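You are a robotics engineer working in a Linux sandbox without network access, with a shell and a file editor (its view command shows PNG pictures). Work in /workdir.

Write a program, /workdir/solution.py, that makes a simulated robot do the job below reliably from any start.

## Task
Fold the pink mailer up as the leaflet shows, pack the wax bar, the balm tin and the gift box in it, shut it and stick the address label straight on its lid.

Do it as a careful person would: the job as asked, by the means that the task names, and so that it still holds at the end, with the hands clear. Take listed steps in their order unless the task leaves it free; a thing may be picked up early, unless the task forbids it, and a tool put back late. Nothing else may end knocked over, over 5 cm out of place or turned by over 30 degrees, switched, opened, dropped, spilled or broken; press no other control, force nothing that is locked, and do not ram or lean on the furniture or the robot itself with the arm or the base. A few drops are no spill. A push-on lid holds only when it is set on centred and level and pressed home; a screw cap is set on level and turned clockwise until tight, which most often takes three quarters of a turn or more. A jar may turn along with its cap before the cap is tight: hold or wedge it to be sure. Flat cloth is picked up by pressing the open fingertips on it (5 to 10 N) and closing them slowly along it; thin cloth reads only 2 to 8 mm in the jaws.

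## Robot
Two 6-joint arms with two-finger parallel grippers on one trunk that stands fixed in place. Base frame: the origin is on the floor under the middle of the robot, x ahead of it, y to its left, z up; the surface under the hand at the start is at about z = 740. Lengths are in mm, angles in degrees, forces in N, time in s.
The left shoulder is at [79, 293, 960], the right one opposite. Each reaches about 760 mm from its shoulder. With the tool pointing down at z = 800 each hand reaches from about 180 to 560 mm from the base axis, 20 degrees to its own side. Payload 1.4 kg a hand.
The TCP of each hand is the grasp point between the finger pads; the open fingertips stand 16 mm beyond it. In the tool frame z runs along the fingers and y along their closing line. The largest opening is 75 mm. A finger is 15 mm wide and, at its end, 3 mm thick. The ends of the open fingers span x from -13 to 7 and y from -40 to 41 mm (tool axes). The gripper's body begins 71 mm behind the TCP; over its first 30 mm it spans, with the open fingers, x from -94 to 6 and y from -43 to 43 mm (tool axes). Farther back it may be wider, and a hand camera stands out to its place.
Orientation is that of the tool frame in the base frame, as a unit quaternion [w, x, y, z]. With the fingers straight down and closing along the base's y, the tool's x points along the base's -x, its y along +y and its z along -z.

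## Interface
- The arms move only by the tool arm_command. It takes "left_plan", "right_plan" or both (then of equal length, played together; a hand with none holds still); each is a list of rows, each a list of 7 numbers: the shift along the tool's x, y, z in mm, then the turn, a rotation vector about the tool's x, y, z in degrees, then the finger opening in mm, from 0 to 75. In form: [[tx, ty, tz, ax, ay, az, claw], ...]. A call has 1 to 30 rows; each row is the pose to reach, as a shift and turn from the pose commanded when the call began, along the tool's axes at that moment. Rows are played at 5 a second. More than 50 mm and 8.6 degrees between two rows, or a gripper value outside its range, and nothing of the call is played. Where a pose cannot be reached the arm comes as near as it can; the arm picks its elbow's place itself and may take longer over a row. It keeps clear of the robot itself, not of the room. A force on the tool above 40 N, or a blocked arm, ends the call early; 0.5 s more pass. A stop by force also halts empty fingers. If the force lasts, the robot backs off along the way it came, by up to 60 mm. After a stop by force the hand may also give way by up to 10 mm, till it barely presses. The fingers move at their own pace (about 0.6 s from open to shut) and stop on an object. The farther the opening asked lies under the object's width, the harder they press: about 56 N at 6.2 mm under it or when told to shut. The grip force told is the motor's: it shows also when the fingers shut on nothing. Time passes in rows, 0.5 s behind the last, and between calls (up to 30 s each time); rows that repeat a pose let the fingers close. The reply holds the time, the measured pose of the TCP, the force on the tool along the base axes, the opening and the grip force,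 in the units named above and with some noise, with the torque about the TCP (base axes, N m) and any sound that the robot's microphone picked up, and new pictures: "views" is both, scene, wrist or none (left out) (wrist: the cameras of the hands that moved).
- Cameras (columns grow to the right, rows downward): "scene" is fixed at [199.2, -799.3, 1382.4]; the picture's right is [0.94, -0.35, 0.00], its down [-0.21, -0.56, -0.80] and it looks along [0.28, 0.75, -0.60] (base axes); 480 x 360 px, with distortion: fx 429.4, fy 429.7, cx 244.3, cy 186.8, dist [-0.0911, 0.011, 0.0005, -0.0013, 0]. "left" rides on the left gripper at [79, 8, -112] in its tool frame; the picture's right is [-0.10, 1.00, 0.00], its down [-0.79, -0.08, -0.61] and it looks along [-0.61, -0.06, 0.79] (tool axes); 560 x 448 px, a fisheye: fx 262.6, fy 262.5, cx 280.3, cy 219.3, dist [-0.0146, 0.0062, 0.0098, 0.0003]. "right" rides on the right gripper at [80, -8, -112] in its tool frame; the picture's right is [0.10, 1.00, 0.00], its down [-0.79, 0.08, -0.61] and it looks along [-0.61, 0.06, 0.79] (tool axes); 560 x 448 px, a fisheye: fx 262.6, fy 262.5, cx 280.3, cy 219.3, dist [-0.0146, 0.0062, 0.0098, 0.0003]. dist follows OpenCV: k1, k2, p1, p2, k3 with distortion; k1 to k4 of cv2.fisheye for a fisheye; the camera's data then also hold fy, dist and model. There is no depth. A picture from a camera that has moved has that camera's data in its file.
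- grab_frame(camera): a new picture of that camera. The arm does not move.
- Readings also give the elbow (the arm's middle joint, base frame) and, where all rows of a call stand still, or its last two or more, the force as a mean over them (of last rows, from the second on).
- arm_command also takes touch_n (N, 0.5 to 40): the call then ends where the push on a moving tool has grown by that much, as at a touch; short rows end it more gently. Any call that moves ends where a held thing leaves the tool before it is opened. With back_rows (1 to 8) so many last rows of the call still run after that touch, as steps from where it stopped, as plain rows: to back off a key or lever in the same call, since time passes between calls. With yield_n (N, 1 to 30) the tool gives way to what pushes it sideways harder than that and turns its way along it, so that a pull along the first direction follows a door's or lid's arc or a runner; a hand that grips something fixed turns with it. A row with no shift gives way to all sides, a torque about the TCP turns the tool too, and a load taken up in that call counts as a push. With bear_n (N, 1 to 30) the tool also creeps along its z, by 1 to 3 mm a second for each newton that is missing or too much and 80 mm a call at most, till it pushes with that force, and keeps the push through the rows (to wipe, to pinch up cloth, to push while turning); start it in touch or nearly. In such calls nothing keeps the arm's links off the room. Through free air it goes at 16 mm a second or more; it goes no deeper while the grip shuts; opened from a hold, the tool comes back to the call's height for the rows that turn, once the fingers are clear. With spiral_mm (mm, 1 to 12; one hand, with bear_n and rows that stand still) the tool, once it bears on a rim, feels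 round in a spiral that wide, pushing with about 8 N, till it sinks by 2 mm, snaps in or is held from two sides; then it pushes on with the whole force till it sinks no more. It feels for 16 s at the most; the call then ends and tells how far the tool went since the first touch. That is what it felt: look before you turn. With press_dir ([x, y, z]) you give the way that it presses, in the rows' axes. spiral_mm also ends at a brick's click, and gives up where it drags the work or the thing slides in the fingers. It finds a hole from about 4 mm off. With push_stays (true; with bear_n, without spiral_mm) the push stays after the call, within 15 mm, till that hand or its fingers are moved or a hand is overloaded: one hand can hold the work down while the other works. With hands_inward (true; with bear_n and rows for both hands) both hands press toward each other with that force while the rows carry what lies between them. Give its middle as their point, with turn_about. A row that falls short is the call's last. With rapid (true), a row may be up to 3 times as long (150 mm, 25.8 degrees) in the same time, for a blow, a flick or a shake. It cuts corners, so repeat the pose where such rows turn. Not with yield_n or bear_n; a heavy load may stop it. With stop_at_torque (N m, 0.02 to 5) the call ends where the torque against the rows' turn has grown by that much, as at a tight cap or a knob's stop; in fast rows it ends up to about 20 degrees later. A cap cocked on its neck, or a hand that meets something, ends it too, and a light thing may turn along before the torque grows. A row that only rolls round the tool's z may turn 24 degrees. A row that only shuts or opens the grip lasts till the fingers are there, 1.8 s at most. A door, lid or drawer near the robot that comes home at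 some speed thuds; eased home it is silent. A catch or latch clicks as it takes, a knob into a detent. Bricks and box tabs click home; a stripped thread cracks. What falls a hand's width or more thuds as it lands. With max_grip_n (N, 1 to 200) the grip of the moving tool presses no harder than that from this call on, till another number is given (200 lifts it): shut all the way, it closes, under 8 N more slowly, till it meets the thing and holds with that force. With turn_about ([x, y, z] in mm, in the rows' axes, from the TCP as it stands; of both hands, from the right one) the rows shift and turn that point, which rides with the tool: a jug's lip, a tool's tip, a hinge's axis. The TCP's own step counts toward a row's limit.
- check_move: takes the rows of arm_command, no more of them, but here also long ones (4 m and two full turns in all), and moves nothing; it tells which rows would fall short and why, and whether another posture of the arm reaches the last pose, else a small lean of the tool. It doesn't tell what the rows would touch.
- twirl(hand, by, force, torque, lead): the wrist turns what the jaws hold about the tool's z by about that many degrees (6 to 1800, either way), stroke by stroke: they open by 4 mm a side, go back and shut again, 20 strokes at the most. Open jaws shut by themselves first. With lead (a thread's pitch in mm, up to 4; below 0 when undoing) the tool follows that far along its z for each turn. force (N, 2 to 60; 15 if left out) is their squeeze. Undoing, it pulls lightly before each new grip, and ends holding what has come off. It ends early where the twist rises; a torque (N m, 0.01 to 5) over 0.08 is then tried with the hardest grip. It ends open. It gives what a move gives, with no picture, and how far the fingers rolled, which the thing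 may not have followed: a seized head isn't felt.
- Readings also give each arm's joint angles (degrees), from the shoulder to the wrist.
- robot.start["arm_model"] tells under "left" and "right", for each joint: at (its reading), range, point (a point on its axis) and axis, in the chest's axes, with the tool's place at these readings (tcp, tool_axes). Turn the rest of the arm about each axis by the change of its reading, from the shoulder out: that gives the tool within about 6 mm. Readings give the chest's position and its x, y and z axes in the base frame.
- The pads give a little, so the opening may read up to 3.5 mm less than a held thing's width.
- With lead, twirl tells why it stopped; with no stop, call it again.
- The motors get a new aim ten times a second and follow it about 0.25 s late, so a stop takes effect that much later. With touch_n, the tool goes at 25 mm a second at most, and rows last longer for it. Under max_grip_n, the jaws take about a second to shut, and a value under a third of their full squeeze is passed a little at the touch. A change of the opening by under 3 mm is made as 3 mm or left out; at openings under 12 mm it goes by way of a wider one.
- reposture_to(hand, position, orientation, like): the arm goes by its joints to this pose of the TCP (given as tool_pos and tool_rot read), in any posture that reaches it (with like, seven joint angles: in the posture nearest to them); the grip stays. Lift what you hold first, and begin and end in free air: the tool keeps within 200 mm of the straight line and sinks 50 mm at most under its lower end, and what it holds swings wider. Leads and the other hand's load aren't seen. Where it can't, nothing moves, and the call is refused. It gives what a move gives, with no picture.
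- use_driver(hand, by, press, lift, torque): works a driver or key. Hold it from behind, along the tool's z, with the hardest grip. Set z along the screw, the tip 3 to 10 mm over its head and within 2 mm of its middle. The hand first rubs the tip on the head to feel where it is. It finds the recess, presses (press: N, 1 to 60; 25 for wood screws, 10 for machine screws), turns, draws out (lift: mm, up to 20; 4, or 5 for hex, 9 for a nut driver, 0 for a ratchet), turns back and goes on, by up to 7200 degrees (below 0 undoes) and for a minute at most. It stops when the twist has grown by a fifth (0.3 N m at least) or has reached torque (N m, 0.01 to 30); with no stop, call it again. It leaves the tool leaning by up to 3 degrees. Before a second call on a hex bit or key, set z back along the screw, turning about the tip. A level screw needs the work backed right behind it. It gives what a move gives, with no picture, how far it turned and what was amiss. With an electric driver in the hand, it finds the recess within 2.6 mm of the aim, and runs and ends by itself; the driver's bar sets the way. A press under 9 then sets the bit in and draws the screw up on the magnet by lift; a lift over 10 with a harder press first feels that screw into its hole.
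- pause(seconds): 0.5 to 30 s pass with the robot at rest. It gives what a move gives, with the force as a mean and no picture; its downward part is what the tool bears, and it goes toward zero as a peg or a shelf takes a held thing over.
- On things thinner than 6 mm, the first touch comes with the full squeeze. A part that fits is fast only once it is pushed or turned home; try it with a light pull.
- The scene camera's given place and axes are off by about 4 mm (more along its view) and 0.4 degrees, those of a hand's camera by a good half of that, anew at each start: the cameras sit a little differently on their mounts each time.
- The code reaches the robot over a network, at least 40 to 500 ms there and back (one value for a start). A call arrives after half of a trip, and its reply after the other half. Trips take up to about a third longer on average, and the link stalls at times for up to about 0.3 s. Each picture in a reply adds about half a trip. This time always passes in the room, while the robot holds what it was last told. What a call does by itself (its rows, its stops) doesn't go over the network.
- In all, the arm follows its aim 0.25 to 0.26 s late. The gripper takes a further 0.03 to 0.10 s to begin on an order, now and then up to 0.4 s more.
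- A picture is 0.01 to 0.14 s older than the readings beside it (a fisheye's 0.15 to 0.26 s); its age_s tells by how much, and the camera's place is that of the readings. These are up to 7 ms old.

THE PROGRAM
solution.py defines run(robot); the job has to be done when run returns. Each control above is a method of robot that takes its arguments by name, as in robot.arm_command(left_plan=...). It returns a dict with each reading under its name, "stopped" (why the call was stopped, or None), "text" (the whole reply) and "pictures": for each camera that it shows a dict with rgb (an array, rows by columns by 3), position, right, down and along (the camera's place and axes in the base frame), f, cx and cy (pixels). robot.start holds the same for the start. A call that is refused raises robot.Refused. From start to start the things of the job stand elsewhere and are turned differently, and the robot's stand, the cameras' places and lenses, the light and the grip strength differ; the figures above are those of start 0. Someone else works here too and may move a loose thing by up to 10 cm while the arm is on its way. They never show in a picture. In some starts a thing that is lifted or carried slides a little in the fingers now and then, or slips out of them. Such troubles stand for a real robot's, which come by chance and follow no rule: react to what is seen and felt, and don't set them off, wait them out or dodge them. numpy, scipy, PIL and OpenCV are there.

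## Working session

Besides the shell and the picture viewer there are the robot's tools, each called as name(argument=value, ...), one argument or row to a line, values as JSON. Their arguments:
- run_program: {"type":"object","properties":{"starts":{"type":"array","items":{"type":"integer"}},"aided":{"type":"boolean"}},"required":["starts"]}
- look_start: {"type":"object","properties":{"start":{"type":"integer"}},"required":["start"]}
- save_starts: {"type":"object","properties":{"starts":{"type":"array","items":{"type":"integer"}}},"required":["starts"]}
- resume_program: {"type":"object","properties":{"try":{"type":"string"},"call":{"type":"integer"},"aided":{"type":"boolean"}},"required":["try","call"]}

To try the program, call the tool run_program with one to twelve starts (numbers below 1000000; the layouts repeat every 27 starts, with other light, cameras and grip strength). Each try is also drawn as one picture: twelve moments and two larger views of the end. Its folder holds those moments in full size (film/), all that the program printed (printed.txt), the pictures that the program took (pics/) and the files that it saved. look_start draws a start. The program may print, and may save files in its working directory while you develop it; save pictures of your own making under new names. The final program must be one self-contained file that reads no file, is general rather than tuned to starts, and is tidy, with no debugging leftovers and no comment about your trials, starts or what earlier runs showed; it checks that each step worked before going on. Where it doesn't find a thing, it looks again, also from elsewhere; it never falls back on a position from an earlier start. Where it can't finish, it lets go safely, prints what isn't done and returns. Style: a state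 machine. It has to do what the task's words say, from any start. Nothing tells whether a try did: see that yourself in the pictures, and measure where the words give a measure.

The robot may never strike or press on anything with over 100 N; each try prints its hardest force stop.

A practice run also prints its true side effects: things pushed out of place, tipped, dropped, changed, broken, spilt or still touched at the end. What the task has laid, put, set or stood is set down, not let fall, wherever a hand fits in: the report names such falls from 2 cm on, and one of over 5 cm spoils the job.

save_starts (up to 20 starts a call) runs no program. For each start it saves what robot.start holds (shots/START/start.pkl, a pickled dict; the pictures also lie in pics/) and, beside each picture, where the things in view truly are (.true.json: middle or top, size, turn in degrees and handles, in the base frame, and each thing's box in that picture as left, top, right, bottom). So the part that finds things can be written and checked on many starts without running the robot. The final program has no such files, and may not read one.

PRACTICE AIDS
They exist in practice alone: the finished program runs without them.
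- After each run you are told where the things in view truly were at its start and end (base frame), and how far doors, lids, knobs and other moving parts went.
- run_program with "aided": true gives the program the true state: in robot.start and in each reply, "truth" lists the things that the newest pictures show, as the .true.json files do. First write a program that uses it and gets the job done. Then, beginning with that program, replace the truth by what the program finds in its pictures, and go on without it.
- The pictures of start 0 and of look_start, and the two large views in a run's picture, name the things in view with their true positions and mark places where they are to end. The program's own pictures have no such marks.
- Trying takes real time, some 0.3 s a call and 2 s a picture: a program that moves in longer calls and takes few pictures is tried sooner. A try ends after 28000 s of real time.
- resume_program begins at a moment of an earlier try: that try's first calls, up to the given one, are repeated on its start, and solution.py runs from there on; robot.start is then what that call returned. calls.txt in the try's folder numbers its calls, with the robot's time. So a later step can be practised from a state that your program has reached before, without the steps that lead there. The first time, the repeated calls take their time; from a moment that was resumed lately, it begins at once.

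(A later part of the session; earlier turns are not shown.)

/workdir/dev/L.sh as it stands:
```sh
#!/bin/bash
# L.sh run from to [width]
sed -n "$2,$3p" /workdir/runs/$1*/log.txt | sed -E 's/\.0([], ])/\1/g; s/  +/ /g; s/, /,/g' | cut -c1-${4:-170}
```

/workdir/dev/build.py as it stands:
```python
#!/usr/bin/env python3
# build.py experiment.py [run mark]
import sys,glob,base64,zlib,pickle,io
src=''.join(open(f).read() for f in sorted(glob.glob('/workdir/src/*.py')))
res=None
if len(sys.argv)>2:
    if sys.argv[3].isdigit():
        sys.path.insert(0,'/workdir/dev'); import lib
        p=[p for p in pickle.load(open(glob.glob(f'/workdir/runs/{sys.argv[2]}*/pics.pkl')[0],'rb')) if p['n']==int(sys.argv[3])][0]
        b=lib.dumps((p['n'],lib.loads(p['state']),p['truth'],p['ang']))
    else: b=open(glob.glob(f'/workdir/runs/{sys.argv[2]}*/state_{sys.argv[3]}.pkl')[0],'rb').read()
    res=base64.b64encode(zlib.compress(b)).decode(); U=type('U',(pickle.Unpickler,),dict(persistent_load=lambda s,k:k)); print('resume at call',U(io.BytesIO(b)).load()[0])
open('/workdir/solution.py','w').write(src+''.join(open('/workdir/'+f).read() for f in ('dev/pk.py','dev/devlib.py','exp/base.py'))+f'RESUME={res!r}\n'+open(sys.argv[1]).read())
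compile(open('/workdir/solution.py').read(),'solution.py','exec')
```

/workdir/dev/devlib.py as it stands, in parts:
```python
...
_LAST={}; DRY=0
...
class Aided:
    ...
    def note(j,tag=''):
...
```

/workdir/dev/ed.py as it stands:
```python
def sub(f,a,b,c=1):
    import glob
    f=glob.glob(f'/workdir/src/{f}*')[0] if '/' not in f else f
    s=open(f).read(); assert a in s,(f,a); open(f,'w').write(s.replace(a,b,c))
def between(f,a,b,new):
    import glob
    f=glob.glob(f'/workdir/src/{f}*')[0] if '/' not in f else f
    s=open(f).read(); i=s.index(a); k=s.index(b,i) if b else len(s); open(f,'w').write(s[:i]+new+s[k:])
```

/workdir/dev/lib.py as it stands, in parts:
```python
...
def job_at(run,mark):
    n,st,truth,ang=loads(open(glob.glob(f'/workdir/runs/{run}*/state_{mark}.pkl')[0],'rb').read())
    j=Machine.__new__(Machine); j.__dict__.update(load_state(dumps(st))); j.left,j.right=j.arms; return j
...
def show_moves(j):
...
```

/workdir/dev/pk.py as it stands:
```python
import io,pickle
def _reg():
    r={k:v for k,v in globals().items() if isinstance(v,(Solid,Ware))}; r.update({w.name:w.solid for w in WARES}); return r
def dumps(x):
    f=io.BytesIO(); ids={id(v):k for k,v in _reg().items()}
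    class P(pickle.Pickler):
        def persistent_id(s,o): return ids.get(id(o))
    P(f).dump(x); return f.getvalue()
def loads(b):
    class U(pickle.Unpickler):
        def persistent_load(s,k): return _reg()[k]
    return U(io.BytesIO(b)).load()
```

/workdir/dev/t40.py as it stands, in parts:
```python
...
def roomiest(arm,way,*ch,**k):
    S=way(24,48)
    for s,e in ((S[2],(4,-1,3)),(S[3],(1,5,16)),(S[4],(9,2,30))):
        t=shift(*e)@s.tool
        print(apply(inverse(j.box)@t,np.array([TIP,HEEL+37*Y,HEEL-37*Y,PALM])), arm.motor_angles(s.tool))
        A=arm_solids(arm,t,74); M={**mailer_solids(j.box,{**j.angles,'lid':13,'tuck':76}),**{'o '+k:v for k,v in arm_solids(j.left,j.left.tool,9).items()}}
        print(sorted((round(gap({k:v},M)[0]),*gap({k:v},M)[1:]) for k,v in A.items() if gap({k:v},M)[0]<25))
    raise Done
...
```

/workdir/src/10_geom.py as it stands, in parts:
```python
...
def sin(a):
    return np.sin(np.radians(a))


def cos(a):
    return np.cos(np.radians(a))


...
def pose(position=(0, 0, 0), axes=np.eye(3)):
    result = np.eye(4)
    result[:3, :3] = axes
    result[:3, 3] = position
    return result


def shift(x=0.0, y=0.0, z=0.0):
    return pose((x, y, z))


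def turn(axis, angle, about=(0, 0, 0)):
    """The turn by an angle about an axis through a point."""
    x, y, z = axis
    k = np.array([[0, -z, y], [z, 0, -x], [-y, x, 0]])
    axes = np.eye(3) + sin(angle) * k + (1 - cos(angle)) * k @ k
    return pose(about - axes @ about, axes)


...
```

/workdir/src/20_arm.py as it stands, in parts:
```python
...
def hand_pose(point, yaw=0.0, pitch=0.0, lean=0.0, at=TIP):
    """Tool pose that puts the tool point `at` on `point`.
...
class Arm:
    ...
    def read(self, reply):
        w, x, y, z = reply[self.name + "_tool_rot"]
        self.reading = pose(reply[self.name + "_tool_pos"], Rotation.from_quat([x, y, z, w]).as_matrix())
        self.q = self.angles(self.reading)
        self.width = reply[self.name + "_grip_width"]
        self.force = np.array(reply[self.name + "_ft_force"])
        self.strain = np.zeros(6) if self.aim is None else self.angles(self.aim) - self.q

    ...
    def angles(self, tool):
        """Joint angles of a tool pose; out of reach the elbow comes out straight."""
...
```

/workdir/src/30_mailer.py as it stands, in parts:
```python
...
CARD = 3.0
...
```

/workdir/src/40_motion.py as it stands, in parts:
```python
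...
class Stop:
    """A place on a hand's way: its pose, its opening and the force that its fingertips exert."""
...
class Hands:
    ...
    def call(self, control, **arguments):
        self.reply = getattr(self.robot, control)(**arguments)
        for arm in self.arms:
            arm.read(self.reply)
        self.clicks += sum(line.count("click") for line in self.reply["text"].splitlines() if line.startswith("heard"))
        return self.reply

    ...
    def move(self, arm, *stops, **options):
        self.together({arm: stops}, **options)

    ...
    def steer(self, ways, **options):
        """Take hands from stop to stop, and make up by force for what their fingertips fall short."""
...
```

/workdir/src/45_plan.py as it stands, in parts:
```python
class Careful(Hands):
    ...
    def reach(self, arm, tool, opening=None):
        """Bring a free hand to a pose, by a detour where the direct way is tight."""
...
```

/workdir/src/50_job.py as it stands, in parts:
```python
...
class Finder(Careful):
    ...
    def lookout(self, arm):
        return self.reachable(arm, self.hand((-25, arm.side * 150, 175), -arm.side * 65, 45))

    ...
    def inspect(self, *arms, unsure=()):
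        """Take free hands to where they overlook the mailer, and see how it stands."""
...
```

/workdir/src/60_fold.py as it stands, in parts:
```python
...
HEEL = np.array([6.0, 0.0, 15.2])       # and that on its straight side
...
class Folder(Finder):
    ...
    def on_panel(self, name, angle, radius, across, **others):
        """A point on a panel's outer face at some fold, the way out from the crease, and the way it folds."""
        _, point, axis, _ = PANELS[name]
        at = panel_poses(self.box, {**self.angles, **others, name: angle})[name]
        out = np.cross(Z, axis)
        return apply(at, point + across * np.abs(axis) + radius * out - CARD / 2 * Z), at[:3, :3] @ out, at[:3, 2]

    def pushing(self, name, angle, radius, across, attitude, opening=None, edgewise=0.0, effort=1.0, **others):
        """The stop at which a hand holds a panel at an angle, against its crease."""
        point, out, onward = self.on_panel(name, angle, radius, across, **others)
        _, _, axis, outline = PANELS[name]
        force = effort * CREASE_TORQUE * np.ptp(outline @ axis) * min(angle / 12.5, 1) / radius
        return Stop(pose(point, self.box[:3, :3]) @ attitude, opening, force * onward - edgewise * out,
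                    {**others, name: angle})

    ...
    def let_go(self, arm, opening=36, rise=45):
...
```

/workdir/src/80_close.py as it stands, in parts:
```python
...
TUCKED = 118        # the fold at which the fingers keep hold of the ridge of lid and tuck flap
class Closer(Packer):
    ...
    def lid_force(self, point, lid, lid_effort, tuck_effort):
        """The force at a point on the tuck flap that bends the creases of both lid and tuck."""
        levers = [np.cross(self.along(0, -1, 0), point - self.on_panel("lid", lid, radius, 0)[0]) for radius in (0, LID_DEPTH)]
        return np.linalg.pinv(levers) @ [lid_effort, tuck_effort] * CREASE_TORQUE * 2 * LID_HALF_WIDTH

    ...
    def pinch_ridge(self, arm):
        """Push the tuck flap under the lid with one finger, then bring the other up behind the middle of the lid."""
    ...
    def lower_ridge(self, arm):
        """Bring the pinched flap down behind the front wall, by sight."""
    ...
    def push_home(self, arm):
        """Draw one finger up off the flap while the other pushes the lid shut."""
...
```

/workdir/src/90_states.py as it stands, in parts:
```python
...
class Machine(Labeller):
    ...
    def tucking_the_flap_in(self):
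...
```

```bash
cd /workdir && dev/L.sh 102 1 150 200
```

```text
== mark packing0 298 t 732.1
 at wax (12,254,4) 0.9 0.99 [ 3.1 0.2 -0. -0. ] 0
 at wax (10,254,5) 0.94 1 [ 1.9 -0. 0.7 -0.6] 0
[305] gripped [427,-4,741] 0 0 front=89.1 back=89 lid=-29 LO=90 RFE=90 RO=90 RT=90 RI=90 | l (9,256,8) (-1,0,-3) F(0,0,1) w44 r (-39,-85,113) (0,0,0) F(2,1,-1) w36
[308] seen (418,-5,-1) [-2.1 0.1 -0.4] sh0.98 front=90 back=90 lid=-31/-29 LFE=90 LBE=90 LO=90/90 LT=90/89 LI=90/91 RFE=90 RBE=90 RO=90/90 RT=90/90 RI=90/90
[313] seen (418,-6,-1) [-1.5 -0.8 -0.3] sh0.97 
 at wax (7,2,95) [-2.2 0.2 4.6 -0. 0.5 0. ] 0.66 [-2.2 -2. 1.5 -0.4] 1
[317] lowered LT=89 LI=91 | l (9,1,10) (-3,1,-3) F(0,1,1) w44 r (-22,-154,176) (0,1,1) F(0,1,-1) w75
 ware wax (9,1,15) 1
[318] down | l (9,1,7) (-2,1,-1) F(0,1,3) w44
 ware wax (9,2,12) 0
 at wax (10,-1,4) 0.86 0.97 [-1. -3.1 0.8 -0.7] 0
== mark packing1 322 t 779.5
 at balm (-76,229,4) 0.86 1 [ 0.6 0.2 0.5 -0. ] 0
 at balm (-75,229,4) 0.83 1 [ 1.8 0.1 0.5 -0. ] 0
[329] gripped | l (-77,229,7) (-1,-1,-2) F(-1,0,0) w50
[332] seen (419,-5,-1) [-1.1 0. -0.4] sh0.97 
[335] seen (418,-6,-1) [-0.9 -1.1 -0.3] sh0.99 
 at balm (2,48,93) [ 0.3 -0. 1.9 0. 0.2 -0. ] 0.81 [-0. -2.5 -0.5 -0. ] 0
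[339] lowered | l (2,59,11) (-1,0,-2) F(-1,0,0) w50
 ware balm (1,57,17) 0
[340] down | l (0,51,6) (-3,0,-1) F(-1,0,3) w50
 ware balm (-1,50,13) 0
 at wax (8,-1,4) 0.82 0.99 [-2. -2.7 0.7 0.3] 0
 at balm (-1,49,4) 0.59 1 [-1. -1.8 1.2 -0. ] 0
== mark packing2 344 t 816.4
 at gift (96,271,4) 0.95 1 [ 2.3 -0.1 0. 0.2] 0
 at gift (96,271,5) 0.97 1 [ 1.8 -0.4 0.6 -0. ] 0
[351] gripped | l (86,268,9) (-1,-1,-2) F(0,0,1) w51
[353] seen (418,-4,-1) [-2.3 0.4 -0.4] sh0.97 
[358] seen (418,-5,-1) [-1.1 -0.3 -0.6] sh0.99 
 at gift (1,-47,92) [ 1.4 -0.6 1. -0. -0.7 0. ] 0.63 [-0.7 -2.4 -1. -0.3] 1
[362] lowered RBE=90 | l (2,-47,12) (-1,1,-2) F(0,0,1) w51
 ware gift (1,-55,17) 0
[363] down LBE=90 | l (2,-38,7) (-1,2,-2) F(-1,0,3) w51
 ware gift (1,-45,12) 0
 at wax (9,1,4) 0.84 0.94 [-1.8 -2.4 0.8 -0.1] 0
 at balm (-1,50,4) 0.55 1 [ 0.1 -0.9 1.2 -0. ] 0
 at gift (2,-51,4) 0.89 0.74 [-0.7 -5.2 1. -1.2] 0
== mark folding_the_wings 367 t 860.4
[370] seen (417,-4,0) [-2.2 0.6 -0.1] sh0.98 
[373] astride [428,-5,741] 0 0 lid=-32 LW=-2 | l (100,123,120) (0,1,-4) F(-1,0,1) w20 r (100,-121,122) (0,1,-2) F(-1,0,1) w20
[376] turned [429,0,742] -2 0 lid=10 LW=60 RW=43 | l (13,107,130) (0,4,-2) F(2,0,2) w2 r (13,-110,127) (-5,-1,-5) F(0,0,0) w2
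 ware balm (-5,54,13) 0
[378] turned [430,-3,741] 0 0 LW=57 RW=56 | l (11,107,129) (-2,4,-3) F(-1,0,0) w2 r (9,-106,125) (-3,-3,-6) F(2,2,0) w2
 ware wax (7,5,12) 0
 ware gift (-2,-44,12) 0
[384] seen (424,-4,-1) [-0.9 0.3 0. ] sh0.97 lid=2/1 LW=58/58 RW=57/56
== mark squaring_the_wings 384 t 917.9
[388] ('steer',[-0,-2,0],[0,2,0]) [433,-3,741] 0 0 lid=1 LW=124 RW=125 | l (33,54,139) (-1,-2,3) F(2,2,-1) w47 r (33,-53,139) (-1,4,4) F(1,-1,0) w46
[389] ('steer',[0.1,-1.8,-0.3],[0.1,1.5,-0.3]) [433,-3,741] -1 0 LW=132 RW=133 | l (33,43,136) (-2,-2,1) F(0,2,2) w44 r (33,-42,136) (-2,2,0) F(1,-2,1) w43
[390] ('steer',[0.3,-1.6,-0.4],[0.2,1.1,-0.2]) [433,-4,741] 0 0 back=90.7 LW=144 RW=144 | l (38,33,135) (0,-1,-1) F(-1,2,0) w36 r (37,-32,136) (-1,2,1) F(-2,-1,1) w36
[391] ('steer',[0.2,-1.3,-0.2],[0.2,0.7,-0.1]) [433,-5,741] 0 0 LW=151 RW=151 | l (41,30,136) (0,-1,0) F(-1,1,2) w30 r (40,-30,134) (-1,1,-1) F(-3,-1,1) w30
 ware gift (-5,-44,12) 0
[392] squeezed |
[397] seen (425,-5,-1) [-0.9 -0. -0.1] sh0.98 LW=89/88 RW=88/89
== mark creasing_the_tuck_flap 397 t 957.0
[403] seen (425,-4,-1) [-1.8 1.7 -0. ] sh0.97 
[408] turned [435,-4,741] 0 0 front=89.5 back=85.3 lid=-37 tuck=122 LFE=90 LW=88 RW=88 | l (-22,86,56) (1,-2,1) F(0,-1,11) w9 r (98,-34,153) (-3,1,1) F(-2,-2,2) w2
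[412] tuck back=90.5 lid=-5 tuck=70 | r (-19,-61,204) (0,2,0) F(1,-1,0) w40
[415] seen (427,-5,-1) [-0.1 0.1 -0.4] sh0.96 lid=-3/-5 tuck=71
== mark tucking_the_flap_in 415 t 1004.7
[421] seen (426,-5,-1) [-0.7 0.5 0.2] sh0.97 
[424] ('steer',[0.6,-0,-2.2]) [435,-4,741] -1 0 lid=1 tuck=97 | l (-23,150,176) (0,0,1) F(0,0,-1) w75 r (36,-11,170) (-1,-1,-7) F(1,-1,1) w75
 ware balm (-8,54,12) 0
[425] ('steer',[1,-0.2,-2.2]) lid=-5 tuck=70 | r (35,-16,150) (4,-7,-10) F(-2,-1,0) w75
[426] ('steer',[1.1,0.1,-1.9]) [433,-4,741] -1 0 lid=-7 | r (36,-14,142) (12,-4,-5) F(-2,0,1) w64
[427] ('steer',[0.3,0.3,-1.4]) [413,-2,741] -1 0 lid=-22 tuck=80 | r (36,-10,139) (18,-1,3) F(-2,0,3) w56
[429] seen (408,-3,-1) [ 3.1 -0.1 -0.4] sh0.98 lid=-18/-22 tuck=81/80
[430] lower |
[432] seen (406,-2,-1) [ 1.2 0.7 -0. ] sh0.99 
[433] lower [412,-2,741] -1 0 |
 ware balm (-5,54,12) 0
 ware gift (-2,-45,12) 0
[435] seen (406,-2,-1) [ 1. 0.9 -0. ] sh0.99 
[436] lower |
[438] seen (406,-2,-1) [ 0.8 1. -0. ] sh0.99 
[439] lower |
[441] seen (405,-2,-1) [0.8 1. 0. ] sh0.99 
[442] lower [412,-2,741] 0 0 |
[444] seen (405,-2,-1) [ 0.8 0.9 -0. ] sh0.99 
[445] lower |
[447] seen (406,-2,-1) [0.8 1. 0. ] sh0.99 
!! Trouble while tucking the flap in: the lid stands at -21 degrees.
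!! Not done: tucking the flap in,and the steps after it.
== mark None 451 t 1073.4
== mark end 451 t 1073.4
real 565.73 cpu 50.97 pics 48
```

```bash
cd /workdir && dev/L.sh 094 1 30 170; dev/L.sh 100 1 30 170; cat exp/x.py; grep -n "def hand_pose" -A12 src/*.py | cut -d- -f3- ; grep -n "^TIP\|^HEEL\|^TOE\|CREASE_TORQUE =" src/*.py
```

```text
== mark tucking_the_flap_in 425 t 1044.7
 pinch_ridge (24,44) []
[428] ('steer',[0.5,0,-2.7]) [442,-7,741] 1 0 front=89.5 back=90.6 lid=11 tuck=70 LFE=90 LW=91 LO=90 LT=89 LI=92 RW=88 | l (-25,85,54) (1,-3,-1) F(0,-1,11) w9 r (50,-12,1
 ware wax (-16,2,12) 0
 ware balm (-19,51,12) 0
 ware gift (-12,-48,12) 0
[429] ('steer',[0.9,-0.2,-2.8]) lid=13 tuck=76 | r (45,-12,172) (4,-1,3) F(-2,0,4) w75
[430] ('steer',[1.1,-0,-3.9]) | r (38,-7,167) (1,5,16) F(-3,0,7) w75
[431] ('steer',[1.5,-0,-5.8]) | r (43,-9,165) (9,2,30) F(-1,-2,13) w75
[432] pinched lid=21 tuck=115 RT=90 | r (22,-8,140) (-1,4,0) F(3,3,3) w48
[438] seen (437,-9,1) [ 2.9 -1.4 0.2] sh0.99 front=90/90 back=90/91 lid=23/21 tuck=118/115 LFE=90 LBE=90 LW=93/91 LO=90 LT=90/88 LI=90 RFE=90 RBE=90/90 RW=89/88 RO=90/90 
[439] lower [443,-11,741] 1 0 lid=38 tuck=118 RO=90 RI=90 | l (-26,153,176) (1,0,1) F(1,-1,-1) w75 r (-8,-10,120) (-3,-1,0) F(1,1,3) w48
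[441] seen (433,-11,1) [-2.7 0.4 -0.1] sh0.99 lid=39/38 tuck=67/118
[442] lower back=91 tuck=122 | r (-2,-8,120) (-1,-1,0) F(0,1,2) w45
[444] seen (433,-11,1) [-2.3 0.4 -0. ] sh0.99 tuck=71/122
[445] lower tuck=127 | r (-1,-9,120) (1,-2,0) F(1,1,4) w42
[447] seen (433,-12,1) [-2.3 -0.2 0. ] sh0.98 tuck=74/127
[448] lower tuck=131 | r (0,-7,120) (1,-1,-1) F(1,1,3) w40
[450] seen (433,-11,1) [-2.2 0.5 -0.1] sh0.98 tuck=76/131
[451] lower tuck=136 | r (2,-8,120) (3,-1,0) F(0,2,3) w36
[453] seen (433,-11,1) [-2.2 0.4 -0.1] sh0.98 tuck=76/136
[454] lower [442,-11,741] 1 0 tuck=140 | r (3,-7,120) (4,0,0) F(1,1,3) w33
[456] seen (432,-11,1) [-2.4 0.7 -0. ] sh0.98 tuck=78/140
[457] lower lid=35 tuck=144 | r (6,-8,121) (6,-1,0) F(1,1,3) w31
[459] seen (432,-12,1) [-2.3 0.3 0.2] sh0.98 tuck=78/144
 ! 460 stopped in row 1 (right hand): the held thing left the tool; the commanded pose is now the measured one
[463] lower lid=32 tuck=147 | r (9,-7,124) (10,0,4) F(0,1,3) w27
[465] seen (432,-11,1) [-2.4 1. 0.1] sh0.98 lid=33/32 tuck=75/147
 ! 466 stopped in row 2 (right hand): the held thing left the tool; the commanded pose is now the measured one
[469] lower tuck=151 | r (12,-7,125) (12,0,5) F(0,0,4) w25
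[500] seen (429,-21,-3) [-1. 0.7 0.2] sh0.99 front=90/90 back=90/91 lid=69/68 tuck=123/133 LFE=90 LBE=90 LW=109/90 LO=90/90 LT=90/88 LI=90 RFE=90 RBE=90 RW=85/89 RO=90/90
[502] home [438,-21,741] -3 0 front=89.3 back=91.2 lid=82 tuck=97 LW=90 LO=90 LT=88 RW=89 RO=90 RT=90 RI=90 | l (-30,164,177) (1,1,2) F(0,-1,-1) w75 r (-20,-12,81) (12,2,
 ware wax (-21,1,12) 0
 ware balm (-19,52,12) 0
 ware gift (-17,-50,12) 0
[504] shut | r (-16,-14,80) (15,0,1) F(2,0,12) w74
[509] seen (422,-22,-4) [-1.1 0.8 -0.3] sh0.96 lid=52/50 tuck=93/93 LW=106/90 RW=92/89
[509] after [431,-22,741] -4 0 lid=50 tuck=93 LW=90 LO=90 LT=88 LI=92 RW=89 RO=90 RT=90 RI=90 | l (-26,165,177) (1,1,2) F(0,0,-1) w75 r (-14,-149,174) (1,0,-1) F(1,1,-1) 
 ware wax (-14,2,12) 0
 ware balm (-17,53,12) 0
 ware gift (-10,-49,12) 0
[512] seen (422,-22,-4) [-0.5 0.9 -0.2] sh0.96 front=90 back=90 lid=52/50 tuck=93/93 LFE=90 LBE=90 LW=98/90 LO=90/90 LT=90/88 LI=90/92 RFE=90 RBE=90 RW=94/89 RO=90/90 RT=
[512] after [431,-22,741] -4 0 lid=50 tuck=93 LW=90 LO=90 LT=88 LI=92 RW=89 RO=90 RT=90 RI=90 | l (-26,165,177) (1,1,2) F(0,0,-1) w75 r (-14,-150,174) (1,-1,-1) F(2,0,0) 
 ware wax (-14,2,12) 0
 ware balm (-17,53,12) 0
 ware gift (-10,-49,12) 0
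== mark end 513 t 1248.3
real 87.42 cpu 12.83 pics 6
def experiment(j):
    j.track(['lid','tuck'])
    j.push_home(j.right)
    for _ in range(2):
        j.inspect(*j.arms,unsure=['lid','tuck']); _LAST.clear(); j.note('after'); j.call('pause',seconds=15)
src/20_arm.py:8:def hand_pose(point, yaw=0.0, pitch=0.0, lean=0.0, at=TIP):
    """Tool pose that puts the tool point `at` on `point`.

    At zero angles the fingers point down and the camera looks along +x.
    pitch swings the fingers ahead, lean swings them to the left.
    """
    return (pose(point) @ turn(Z, yaw) @ turn(X, lean) @ turn(Y, -pitch)
            @ DOWN @ pose(-np.asarray(at, float)))


class Arm:
    """Kinematics of an arm, and how its true pose differs from the read one."""

src/20_arm.py:4:TIP = np.array([0.0, 0.0, 15.2])        # end of the shut fingers, tool frame
src/60_fold.py:4:TOE = np.array([-6.0, 0.0, 15.2])       # the fingertip's corner on its slanted side
src/60_fold.py:5:HEEL = np.array([6.0, 0.0, 15.2])       # and that on its straight side
src/60_fold.py:7:CREASE_TORQUE = 1.2                     # N mm for each mm of a crease that is being folded
```

```bash
cd /workdir && cat src/60_fold.py
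```

```text
# ---------------------------------------------------------------- folding

TOE = np.array([-6.0, 0.0, 15.2])       # the fingertip's corner on its slanted side
HEEL = np.array([6.0, 0.0, 15.2])       # and that on its straight side
PALM = np.array([6.0, 0.0, -71.0])      # the edge of the hand's body between the fingers
CREASE_TORQUE = 1.2                     # N mm for each mm of a crease that is being folded
ROLLING = np.transpose([                # a side wall's roll; the finger's radius and lean, the opening, the effort
    (10, 48, 45, 10, 1), (25, 48, 45, 60, 1), (45, 48, 40, 72, 1), (70, 47, 33, 74, 1),
    (95, 46, 22, 66, 1), (120, 46, 10, 53, 1), (142, 47, 2, 42, 0.6)])


def springs_back_to(angle):
    return 0.56 * max(angle - 12.5, 0)


class Flap:
    """A flat flap, and how a finger raises it: one corner of its tip lifts the edge, the other slips in under it.

    A row holds the flap's angle, the finger's distance from the crease, the hand's twist, pitch and lean,
    the share of the force that acts along the flap, and the opening.
    """

    def __init__(self, name, across, yaw, length, force, *rows):
        self.name, self.across, self.yaw, self.length, self.force = name, across, yaw, length, force
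        self.finger = np.sign(np.cross(Z, PANELS[name][2]) @ turn(Z, yaw)[:3, 1])
        self.table = 0.0        # the height at which the finger has felt the table
        lift = atan2(7.5, length)
        self.landing = (0, length + 8, -8, 0, 6, 0, 60)
        self.lifting = [(0.7 * lift, length, -8, 25, 6, 1, 60), (lift, length, -8, 35, 35, 1, 60),
                        (lift, length, 8, 35, 35, 0.9, 60)]
        self.rows = rows


def front_wall(arm):
    return Flap("front", arm.side * 45, -arm.side * 90, WALL, 7.5,
                (20, 65, 8, 38, 38, 0.9, 60), (35, 62, 4, 40, 38, 0.6, 60), (50, 58, 0, 42, 35, 0.3, 60),
                (70, 52, 0, 45, 25, 0, 30), *[(angle, 50, 0, 45, 10, 0, 20) for angle in (90, 110, 125, 140)])


def back_ear(arm):
    return Flap(arm.name + " back ear", 82, 0, EAR, 5.5,
                (22, 51.5, 8, 35, 38, 0.65, 60), (38, 49, 4, 35, 38, 0.45, 60), (55, 44, 0, 35, 32, 0.15, 60),
                (75, 38, 0, 25, 20, 0, 30), *[(angle, 36, 0, 20, 10, 0, 20) for angle in (95, 115, 135)])


def side_wall(arm):
    return Flap(arm.name + " outer", 0, 0, SIDE_FLAP, 4.2,
                (11, 133, 8, 35, 42, 0.8, 60), (19, 127, 4, 30, 55, 0.4, 60), (28, 115, 0, 25, 65, 0, 50),
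                (40, 100, 0, 25, 65, 0, 50), (55, 96, 0, 25, 58, 0, 50),
                *[(angle, 96, 0, 25, 50, 0, 60) for angle in (70, 85, 96)])


def finished_wall(arm):
    return {f"{arm.name} {part}": 90 for part in ("outer", "top", "inner", "front ear", "back ear")}


class Folder(Finder):

    def along(self, *direction):
        return self.box[:3, :3] @ direction

    def on_panel(self, name, angle, radius, across, **others):
        """A point on a panel's outer face at some fold, the way out from the crease, and the way it folds."""
        _, point, axis, _ = PANELS[name]
        at = panel_poses(self.box, {**self.angles, **others, name: angle})[name]
        out = np.cross(Z, axis)
        return apply(at, point + across * np.abs(axis) + radius * out - CARD / 2 * Z), at[:3, :3] @ out, at[:3, 2]

    def pushing(self, name, angle, radius, across, attitude, opening=None, edgewise=0.0, effort=1.0, **others):
        """The stop at which a hand holds a panel at an angle, against its crease."""
        point, out, onward = self.on_panel(name, angle, radius, across, **others)
        _, _, axis, outline = PANELS[name]
        force = effort * CREASE_TORQUE * np.ptp(outline @ axis) * min(angle / 12.5, 1) / radius
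        return Stop(pose(point, self.box[:3, :3]) @ attitude, opening, force * onward - edgewise * out,
                    {**others, name: angle})

    def pin(self, arm):
        """Hold the mailer down with the open fingertips."""
        def way(y, yaw, pitch):
            return [Stop(self.hand((51, arm.side * y, CARD + 7 * sin(pitch)), -arm.side * yaw, pitch), 60)]

        stop, = way(*self.roomiest(arm, way, (35, 20), (90, 65, 45), (45, 35, 25, 15, 8)))
        self.reach(arm, self.reachable(arm, shift(z=80) @ stop.tool), stop.opening)
        self.move(arm, stop)
        self.press(arm, -23 * Z)
        arm.holding = "floor"

    def unpin(self, *arms, rise=90.0):
        for arm in arms:
            arm.holding = None
        self.together({arm: [Stop(arm.tool), shift(z=8) @ arm.tool] for arm in arms}, stride=3)
        self.together({arm: [self.reachable(arm, shift(z=rise) @ arm.goal)] for arm in arms})

    def drag(self, target):
        """Slide the flat blank with the fingertips of both hands."""
        def hold(arm, box, yaw, y, lean):
            return box @ hand_pose((0, arm.side * y, CARD + 2), -arm.side * yaw, 12, arm.side * lean)

        ways, holds = {}, {}
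        for arm in self.arms:
            choice = self.roomiest(arm, lambda *choice: [Stop(hold(arm, box, *choice), 0) for box in (self.box, target)],
                                   (15, 45, 70), (140, 120, 105), (0, 15))
            first, last, holds[arm] = [hold(arm, box, *choice) for box in (self.box, target, pose())]
            self.reach(arm, shift(z=40) @ first, 0)
            way = apply(last, TIP) - apply(first, TIP)
            push = 3.7 * way / max(np.linalg.norm(way), 4) - 7 * Z
            ways[arm] = [first, *[Stop(first, push=-7 * Z)] * 2, Stop(first, push=push), Stop(last, push=push)]
        self.together(ways, stride=8, twist=2)
        left, right = [apply(arm.tool, TIP) for arm in self.arms]
        self.box = on_table(*left[:2], atan2(*(left - right)[1::-1]) - 90) @ shift(y=-apply(holds[self.left], TIP)[1])
        self.note('dragged')
        self.unpin(*self.arms)

    def slide(self, arm, target):
        """Move the blank by its raised front wall."""
        wall = self.angles["front"]

        def way(pitch):
            upright = hand_pose((-HALF_DEPTH, arm.side * 30, 45), -arm.side * 90, pitch)
            return [Stop(self.box @ turn(Y, wall - 90, PANELS["front"][1]) @ upright, 36, angles={"front": wall})]

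        grasp, = way(*self.roomiest(arm, way, (30, 20, 40)))
        self.reach(arm, grasp.tool @ shift(z=-45), 36)
        self.move(arm, grasp)
        self.grip(arm, 0, max_grip_n=45)
        self.holds(arm, "front", 1, 5)
        self.carry(target)
        self.let_go(arm)

    def under(self, flap, angle, radius, twist, pitch, lean, share, opening, effort=1.0, down=0.0):
        """The stop of a hand for a row of a flap."""
        attitude = hand_pose((0, 0, flap.table), flap.yaw + flap.finger * twist, pitch, -flap.finger * lean,
                             TOE + flap.finger * opening / 2 * Y)
        stop = self.pushing(flap.name, angle, radius, flap.across, attitude, opening,
                            share * flap.force * (1 + 0.1 * self.attempt), effort)
        stop.push -= down * Z
        return stop

    def scoop(self, arm, flap):
        """Feel for the table beside a flat flap, push against its edge, and fold it up."""
        def toe():
            """How far the fingertip's corner is beyond the flap's edge, and how high."""
            edge, out, _ = self.on_panel(flap.name, 0, flap.length, flap.across)
            return np.array([out, Z]) @ (apply(arm.tool, TOE + flap.finger * arm.width / 2 * Y) - edge)

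        beside = self.under(flap, *flap.landing)
        self.reach(arm, self.reachable(arm, shift(z=40) @ beside.tool), beside.opening)
        self.move(arm, beside, stride=15)
        self.press(arm, -5 * Z)
        flap.table = np.clip(toe()[1], -3, 3)
        self.move(arm, *[self.under(flap, 0, flap.length - 1, -8, 0, 6, share, 60, down=down) for share, down in (
            (0.3, 5), (0.6, 5), (0.8, 4.5), (1, 4), (1, 3), (1, 2), (1, 2))], stride=3)
        self.note(('toe', round(float(flap.table), 1), *toe().round(1).tolist()))
        self.move(arm, *[self.under(flap, *row) for row in flap.lifting], stride=4, twist=2)
        self.note('under')
        if toe()[0] < -20 and self.angles.get(flap.name, 0) < 3:
            raise Trouble(f"the {flap.name} has slipped off the finger")
        self.move(arm, *[self.under(flap, *row) for row in flap.rows], stride=5 + flap.length / 50)
        self.note('over')

    def raise_front(self, arm):
        flap = front_wall(arm)
        self.scoop(arm, flap)
        self.insist([arm], self.on_panel("front", 140, 0, 0)[2], 9)
        self.call("pause", seconds=4)
        self.move(arm, *[self.under(flap, angle, 50, 0, 45, 10, 0, 20, 0) for angle in (120, 95, 72)], stride=10)
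        self.angles["front"] = springs_back_to(140)
        self.move(arm, shift(z=45) @ arm.goal)

    def sweep(self, arm, name, across, length=EAR, peak=135, seconds=5):
        """Fold in an ear or a wing that stands free in the air, with the inner face of a finger."""
        parent = inverse(self.box) @ panel_poses(self.box, self.angles)[PANELS[name][0]]
        tilt = atan2(parent[2, 0], parent[0, 0])

        def stop(pitch, wedge, angle, radius, opening, effort=1.0):
            corner = (6 * np.sign(pitch - tilt), arm.side * opening / 2, 15.2)
            attitude = pose(axes=parent[:3, :3]) @ hand_pose((0, 0, 0), 0, pitch - tilt, -arm.side * wedge, corner)
            result = self.pushing(name, angle, radius, across, attitude, opening, 0, effort)
            result.angles = {name: max(angle, 0)}
            return result

        def way(pitch, wedge):
            return [stop(pitch, wedge, -10, length + 6, 24, 0), stop(pitch, wedge, -10, length - 6, 24, 0),
                    stop(pitch, wedge, 10, length - 9, 24), stop(pitch, wedge, 35, length - 13, 24),
                    *[stop(pitch, np.interp(angle, (35, 95), (wedge, 5)), angle, length - 15, 24)
                      for angle in steps(35, peak, 20)]]

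        pitch, wedge = self.roomiest(arm, way, (20, 10, 30, 0, 40), (50, 40))
        stops = way(pitch, wedge)
        self.reach(arm, pose(self.along(0, arm.side * 15, 10)) @ stops[0].tool, 24)
        self.move(arm, *stops, stride=8)
        self.note('swept')
        self.insist([arm], self.on_panel(name, peak, 0, 0)[2], 5)
        self.call("pause", seconds=seconds)
        rest = springs_back_to(peak)
        self.move(arm, *[stop(pitch, 10, angle, length - 15, 40, 0) for angle in steps(peak, rest - 12, 20)], stride=12)
        self.angles[name] = rest
        self.move(arm, Stop(arm.goal @ shift(z=-50), angles={name: rest}))

    def fold_flat_ear(self, arm):
        flap = back_ear(arm)
        self.scoop(arm, flap)
        self.insist([arm], self.on_panel(flap.name, 135, 0, 0)[2], 5)
        self.move(arm, *[self.under(flap, angle, 36, 0, 20, 10, 0, 30, 0) for angle in (115, 90, 62)], stride=10)
        self.angles[flap.name] = springs_back_to(135)
        self.move(arm, arm.goal @ shift(z=-45))

    def on_ear(self, arm, wall, angle, opening=None, down=0.0):
        """The stop of a hand that holds a wall's ear by the faces, at an angle of that wall."""
        _, point, axis, _ = PANELS[wall]
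        return Stop(self.box @ turn(axis, angle - 90, point) @ arm.upright, opening, -down * Z,
                    {wall: angle, f"{arm.name} {wall} ear": 90})

    def take_ear(self, arm, wall):
        def way(pitch):
            arm.upright = hand_pose((x, arm.side * EAR_AT, z), 0, pitch)
            grasp = self.on_ear(arm, wall, self.angles.get(wall, 0), 36)
            upright = [self.on_ear(arm, wall, 89, 0)] * (wall == "front")
            return [Stop(grasp.tool @ shift(z=-40), 36, angles=grasp.angles), grasp, *upright]

        x, z, pitches = (28, 33, range(50, 121, 5)) if wall == "back" else (-25, 36, range(15, 41, 5))
        above, grasp, *_ = way(*self.roomiest(arm, way, pitches))
        self.reach(arm, above.tool, 36)
        self.move(arm, grasp)
        self.grip(arm, 0, max_grip_n=45)
        self.note('gripped')
        self.holds(arm, "ear", 1, 5)

    def heave(self, arm, wall, angle, down):
        """Turn a wall by the ear that a hand holds, as far as the hand has room."""
        first = self.on_ear(arm, wall, self.angles.get(wall, 0))
        arm.upright = arm.upright @ inverse(first.tool) @ arm.goal
        stops = [self.on_ear(arm, wall, part, None, down) for part in steps(first.angles[wall], angle, 3)]
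        stops[1:] = itertools.takewhile(lambda stop: self.leeway(arm, [stop]) > 4, stops[1:])
        self.move(arm, *stops, twist=4)
        self.angles.update(stops[-1].angles)
        self.note(('heaved', round(self.angles[wall])))
        return self.angles[wall]

    def carry(self, target):
        """Move the mailer by what the hands hold of it."""
        change, lift, self.box = target @ inverse(self.box), shift(z=5), target
        self.together({arm: [lift @ arm.tool, lift @ change @ arm.tool, Stop(change @ arm.tool, push=arm.push)]
                       if arm.holding else [arm.goal, self.lookout(arm), self.lookout(arm)]
                       for arm in self.arms}, stride=10, twist=2)
        self.note('carried')

    def hold_ears(self, arm):
        """Stand the fingertips on the floor, and shut them on the ends of both ears of a side."""
        ears = {f"{arm.name} {part}": angle for part, angle in (("front ear", 90), ("back ear", 90), ("outer", 30))}
        outside, astride, low = [self.hand((15, arm.side * y, z), 0, 33) for y, z in ((94, 25), (EAR_AT, 20), (EAR_AT, 6))]
        self.reach(arm, outside @ shift(z=-65), 36)
        self.move(arm, Stop(outside, angles=ears), Stop(astride, 12), stride=12)
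        self.move(arm, low, Stop(low, push=-7 * Z), stride=4)
        self.grip(arm, 0, max_grip_n=45)
        self.note('shut')
        self.holds(arm, "ears", 1, 6)
        self.press(arm, -12 * Z)
        self.note('firm')

    def holds(self, arm, part, least, most):
        """Check by the opening that the fingers have shut on as much card as they should."""
        arm.holding = part if least <= arm.width <= most or DRY else None
        if not arm.holding:
            raise Trouble(f"the {arm.name} hand has shut on {arm.width:.0f} mm")

    def let_go(self, arm, opening=36, rise=45):
        if arm.holding == "floor":
            return self.unpin(arm)
        arm.holding = None
        self.move(arm, Stop(arm.tool))
        arm.contact = TIP
        self.grip(arm, opening)
        self.move(arm, self.reachable(arm, arm.goal @ shift(z=-rise)))

    def raise_side(self, arm):
        flap = side_wall(arm)
        self.scoop(arm, flap)
        self.move(arm, *[self.under(flap, angle, radius, 0, 25, 60, 0, 60, 0)
                         for angle, radius in ((80, 100), (60, 100), (38, 105), (35, 160))])
        self.angles[flap.name] = springs_back_to(93)

    def roll_side(self, arm):
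        """Roll a side wall down over the ears with one finger while the other backs it."""
        side = arm.name

        def stop(outer, roll):
            top = np.interp(roll, (0, 25, 100, 160), (0, 13, 65, 80))
            radius, lean, opening, effort = [np.interp(roll, ROLLING[0], values) for values in ROLLING[1:]]
            attitude = hand_pose((0, 0, 0), 0, 48, -arm.side * min(lean + 0.6 * (90 - outer), 45),
                                 (5, -arm.side * opening / 2, 15.2))
            return self.pushing(side + " inner", roll - top, radius, 28, attitude, opening, 0, effort * (roll > rolled),
                                **{side + " outer": outer, side + " top": top})

        raised, rolled = self.angles[side + " outer"], min(self.rolled(arm), 110)
        first = stop(raised - 10, 0.8 * rolled)
        self.reach(arm, first.tool @ shift(z=-45), first.opening)
        self.move(arm, first, *[stop(outer, rolled + 10) for outer in steps(raised, 90, 20)], stride=12)
        self.note('upright')
        self.move(arm, *[stop(90, roll) for roll in ROLLING[0] if roll > rolled + 12], stride=6)
        self.note('rolled')

    def rolled(self, arm):
        return max(sum(self.angles.get(f"{arm.name} {part}", 0) for part in ("top", "inner")), 0)

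    def lock(self, *names):
        self.locked.update(names)
        self.angles.update(dict.fromkeys(names, 90))

    def astride(self, arm, opening):
        """The stop of a hand that has a rolled wall between its fingers and its palm on top."""
        return Stop(self.hand((34, arm.side * (95 - opening / 2), 20), 0, 50), opening, -3 * Z, finished_wall(arm))

    def square_wall(self, arm):
        arm.contact = PALM
        self.move(arm, self.astride(arm, 38), stride=4)
        self.press(arm, -24 * Z)
        self.note('squared')
        self.press(arm, -3 * Z)
        self.move(arm, self.astride(arm, 12), stride=2)

    def press_tabs(self, arm, *forces):
        """Pinch the rolled wall flat and press it down; tells whether its tabs have clicked home."""
        for force in forces:
            self.press(arm, -3 * Z)
            self.grip(arm, 0, max_grip_n=45)
            self.note('pinched')
            if not 6 < arm.width < 12 and not DRY:
                raise Trouble(f"the {arm.name} wall is not between the fingers")
            self.grip(arm, 16)
            self.press(arm, -force * Z)
            self.note(force)
            if self.clicks or DRY:
                return True
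        return False

    def keep_wall(self, arm):
        """Take the wall that has just clicked home by its faces."""
        self.lock(*finished_wall(arm))
        self.move(arm, Stop(arm.tool), self.hand((30, arm.side * 89.8, 36), 0, 40), stride=6)
        arm.contact = TIP
        self.grip(arm, 0)
        self.press(arm, -8 * Z)
        self.holds(arm, "wall", 6, 12)
```

```bash
cd /workdir && cat > exp/x.py <<'E'
def experiment(j):
    j.pinch_ridge(j.right)
    j.let_go(j.left); j.inspect(j.left,unsure=['lid','tuck'])
    j.lower_ridge(j.right)
    j.push_home(j.right)
    for _ in range(2):
        j.inspect(*j.arms,unsure=['lid','tuck']); _LAST.clear(); j.note('after'); j.call('pause',seconds=15)
E
python3 dev/build.py exp/x.py 102 tucking_the_flap_in
```

```text
resume at call 415
```

resume_program(
  try="102_start0",
  call=415,
  aided=true,
)

```text
start 0: the program ran to its end; ended at 1138 s after 45 calls; force stops 0; side effects: none; picture: runs/103_start0/film.png
truly, at the start (base frame, mm): pink mailer middle [362.0, -96.0, 741.0], turned -73.0 degrees; wax bar middle [435.0, 245.0, 753.0], turned -79.0 degrees; pink mailer inside top [366.0, -95.0, 743.0], turned -73.0 degrees; balm tin middle [350.0, 224.0, 753.0], turned -68.0 degrees; gift box middle [521.0, 266.0, 753.0], turned -72.0 degrees; address label middle [431.0, -420.0, 815.0], turned -54.0 degrees; pink mailer left inner wall middle [303.0, 92.0, 741.0], turned to 0.0 degrees (shut 90.0, open 0.0); order tray middle [435.0, 245.0, 744.0], turned -76.0 degrees; pink mailer left wall top middle [313.0, 58.0, 741.0], turned to 0.0 degrees (shut 90.0, open 0.0); pink mailer front wall middle [277.0, -123.0, 741.0], turned to 0.0 degrees (shut 90.0, open 0.0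); pink mailer left back ear middle [411.0, 40.0, 741.0], turned to 0.0 degrees (shut 90.0, open 0.0); pink mailer left outer wall middle [324.0, 24.0, 741.0], turned to -0.0 degrees (shut 90.0, open 0.0); pink mailer right front ear middle [313.0, -232.0, 741.0], turned to -0.0 degrees (shut 90.0, open 0.0); pink mailer right outer wall middle [400.0, -216.0, 741.0], turned to -0.0 degrees (shut 90.0, open 0.0); pink mailer left lid wing middle [499.0, 58.0, 741.0], turned to 0.0 degrees (shut 90.0, open 0.0); pink mailer right wall top middle [410.0, -251.0, 741.0], turned to 0.0 degrees (shut 90.0, open 0.0)
truly, at the end (base frame, mm): pink mailer middle [407.0, 0.0, 741.0], turned -89.0 degrees; wax bar middle [412.0, 3.0, 752.0], turned 0.0 degrees; balm tin middle [398.0, 53.0, 752.0], turned -137.0 degrees; gift box middle [402.0, -46.0, 752.0], turned 179.0 degrees; address label middle [431.0, -420.0, 815.0], turned -54.0 degrees; pink mailer left lid wing middle [445.0, 83.0, 864.0], turned to 88.4 degrees (shut 90.0, open 0.0); pink mailer right lid wing middle [447.0, -82.0, 864.0], turned to 88.5 degrees (shut 90.0, open 0.0); pink mailer left wall top middle [406.0, 90.0, 807.0], turned to 87.4 degrees (shut 90.0, open 0.0); pink mailer right wall top middle [408.0, -90.0, 807.0], turned to 89.4 degrees (shut 90.0, open 0.0); pink mailer left outer wall middle [406.0, 94.0, 774.0], turned to 89.6 degrees (shut 90.0, open 0.0); pink mailer left inner wall middle [407.0, 87.0, 775.0], turned to 91.9 degrees (shut 90.0, open 0.0); pink mailer right outer wall middle [408.0, -93.0, 774.0], turned to 89.6 degrees (shut 90.0, open 0.0); pink mailer tuck flap middle [452.0, 1.0, 930.0], turned to 65.9 degrees (shut 90.0, open 0.0); pink mailer right inner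 wall middle [408.0, -86.0, 775.0], turned to 90.0 degrees (shut 90.0, open 0.0); pink mailer lid middle [470.0, 1.0, 861.0], turned to -8.0 degrees (shut 90.0, open 0.0); order tray middle [435.0, 245.0, 744.0], turned -76.0 degrees
truly, parts that move: pink mailer left inner wall turns from 90 (shut) to 0 (open) degrees: 0 at the start, 0 to 91.9 on the way, 91.9 at the end; pink mailer left wall top turns from 90 (shut) to 0 (open) degrees: 0 at the start, 0 to 88.7 on the way, 87.4 at the end; pink mailer front wall turns from 90 (shut) to 0 (open) degrees: 0 at the start, 0 to 89.5 on the way, 89.5 at the end; pink mailer left back ear turns from 90 (shut) to 0 (open) degrees: 0 at the start, 0 to 0 on the way, 0 at the end; pink mailer left outer wall turns from 90 (shut) to 0 (open) degrees: -0 at the start, -0 to 89.7 on the way, 89.6 at the end; pink mailer right front ear turns from 90 (shut) to 0 (open) degrees: -0 at the start, -0 to 89.5 on the way, 89.5 at the end; pink mailer right outer wall turns from 90 (shut) to 0 (open) degrees: -0 at the start, -0 to 89.6 on the way, 89.6 at the end; pink mailer left lid wing turns from 90 (shut) to 0 (open) degrees: 0 at the start, -2.3 to 150.8 on the way, 88.4 at the end
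```

```bash
cd /workdir && dev/L.sh 103 1 60 180
```

```text
[418] ('steer',[0.6,-0,-2.2]) [435,-4,741] -1 0 front=89.5 back=90.5 tuck=97 LFE=90 LW=88 LO=90 LT=89 LI=92 RW=88 | l (-25,87,55) (1,-2,0) F(-1,0,11) w9 r (34,-11,169) (-2,-1,-8) F
 ware wax (5,4,12) 0
 ware balm (-8,54,12) 0
 ware gift (-4,-44,12) 0
[419] ('steer',[1.1,-0.3,-2.1]) lid=-5 tuck=70 RT=90 | r (34,-15,150) (4,-5,-10) F(-3,-1,0) w75
[420] ('steer',[1.2,-0.2,-1.6]) | r (37,-15,142) (13,-5,-4) F(-1,0,0) w64
[421] ('steer',[0.3,0.1,-1.2]) [434,-5,741] -1 0 lid=-18 tuck=82 | r (50,-14,138) (33,-4,2) F(0,0,3) w57
[427] seen (415,-7,-3) [11.8 -0.7 -2.9] sh0.94 front=90/89 back=90/91 lid=-14/-22 tuck=80/83 LFE=90 LBE=90 LW=106/88 LO=90 LT=90/87 LI=90 RFE=90/90 RBE=90/90 RW=93/88 RO=90/90 RT=9
[428] lower [411,-5,741] 0 0 lid=-22 RBE=90 RO=90 RI=90 | l (-18,152,176) (0,1,1) F(0,0,-1) w75 r (46,-10,139) (17,-2,2) F(-2,0,1) w57
[430] seen (404,-5,0) [ 0.6 1. -0.1] sh0.98 lid=-21/-22 tuck=85/83 LW=92/88
[431] lower |
[433] seen (404,-5,0) [ 0.7 1.1 -0.1] sh0.98 
[434] lower |
[436] seen (404,-5,0) [ 0.6 1.1 -0. ] sh0.98 
[437] lower |
[439] seen (404,-5,0) [0.7 1. 0. ] sh0.98 
[440] lower |
[442] seen (404,-5,0) [0.8 1. 0.1] sh0.98 
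[443] lower |
[445] seen (404,-5,0) [0.9 1. 0.2] sh0.98 
[447] home [405,-5,742] -1 0 back=91 lid=1 tuck=88 RFE=90 | r (15,-15,118) (52,-1,39) F(-2,-9,26) w60
[449] shut [405,-4,742] -1 0 lid=-9 tuck=104 | r (41,-14,119) (77,0,40) F(1,-5,22) w61
[456] seen (398,-1,0) [-1.7 -0.2 -0.2] sh0.96 lid=-6/-8 tuck=67/66
[456] after [407,0,741] 1 0 lid=-8 tuck=66 LW=88 LO=90 LT=87 LI=92 RW=88 RO=90 RT=89 RI=90 | l (-18,147,175) (0,1,0) F(2,1,0) w75 r (-19,-155,175) (0,-1,0) F(1,1,1) w74
 ware wax (5,3,12) 0
 ware balm (-8,53,12) 0
 ware gift (-6,-46,12) 0
[459] seen (398,-1,0) [-1.3 -0.1 -0.2] sh0.96 front=90 back=90 lid=-7/-8 tuck=67/66 LFE=90 LBE=90 LW=89/88 LO=90/90 LT=90/87 LI=90/92 RFE=90 RBE=90 RW=90/88 RO=90/90 RT=90/89 RI=90
[459] after [407,0,741] 1 0 lid=-8 tuck=66 LW=88 LO=90 LT=87 LI=92 RW=88 RO=90 RT=89 RI=90 | l (-18,147,175) (0,1,0) F(2,1,1) w75 r (-19,-155,175) (0,-1,0) F(2,1,1) w74
 ware wax (5,3,12) 0
 ware balm (-8,53,12) 0
 ware gift (-6,-46,12) 0
== mark end 460 t 1137.7
real 245.19 cpu 32.93 pics 18
```

```bash
cd /workdir && python3 - <<'E'
exec(open('dev/ed.py').read())
between('80','    def pinch_ridge','    def with_lid','''    def pinch_ridge(self, arm):
        """Slide the fingers over the ridge: one pushes the tuck flap under the lid, which the other backs."""
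        def stop(lean, pitch, part, spare):
            angle, tilt, radius = tuck + part * (TUCKED - tuck), lid + part * (18 - lid), 47 - 6 * part
            lean += (18 - tilt) * (lid > 18) - 8 * (1 - part)
            opening = min((radius * sin(angle) + CARD / 2 + spare) / cos(lean + tilt), 74)
            point = self.on_panel("tuck", angle, radius, arm.side * 14, lid=tilt)[0]
            attitude = turn(Y, lean) @ hand_pose((0, 0, 0), -arm.side * 90, pitch, 0, HEEL - arm.side * opening / 2 * Y)
            return Stop(pose(point, self.box[:3, :3]) @ attitude, opening,
                        part * self.lid_force(point, tilt, 0.4, 0.5), {"lid": tilt, "tuck": angle})

        def way(lean, pitch):
            return [stop(lean, pitch, *row) for row in ((0, 12), (0.25, 9), (0.5, 3), (0.75, 0), (1, 0))]

        lid, tuck = self.angles["lid"], self.angles["tuck"]
        first, *pushing = way(*self.roomiest(arm, way, (22, 17, 12), (46, 42, 50)))
        self.reach(arm, shift(z=35) @ first.tool, first.opening)
        self.move(arm, first, stride=8)
        self.steer({arm: pushing}, max_grip_n=25)
        self.angles.update(pushing[-1].angles)

''')
E
cat > /tmp/a.py <<'E'
exec(open('dev/lib.py').read())
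j=job_at('102','tucking_the_flap_in'); show_moves(j)
j.let_go(j.left); j.reach(j.left,j.lookout(j.left),75)
j.pinch_ridge(j.right)
E
python3 /tmp/a.py 2>&1 | tail -14 | cut -c1-170
cat > exp/x.py <<'E'
def experiment(j):
    j.tucking_the_flap_in()
    for _ in range(2):
        j.inspect(*j.arms,unsure=['lid','tuck']); _LAST.clear(); j.note('after'); j.call('pause',seconds=15)
E
```

```text
l [-28.  87.  51.] [-28.  87.  51.] 0 [0 0 0] 35
   room []
l [-65.  88.  77.] [-65.  88.  77.] 0 [0 0 0] 31
   room []
l [  7. 170. 171.] [-61. 138. 171.] 75 [0 0 0] 54
   room []
r [ 19. -14. 230.] [ 77. -14. 215.] 59 [0 0 0] 10
   room []
r [ 19. -14. 195.] [ 77. -14. 180.] 59 [ 0. -0. -0.] 22
   room []
r [  7. -14. 181.] [ 63. -14. 165.] 59 [ 0.1 -0.  -0.5] 25
r [ -1. -14. 167.] [ 50. -14. 151.] 54 [ 0.2 -0.  -1.1] 28
r [ -5. -14. 154.] [ 42. -14. 136.] 50 [ 0.5 -0.  -1.6] 29
r [ -7. -14. 142.] [ 39. -14. 123.] 49 [ 0.9 -0.  -2.3] 29
```

```bash
cd /workdir && python3 dev/build.py exp/x.py 102 tucking_the_flap_in
```

```text
resume at call 415
```

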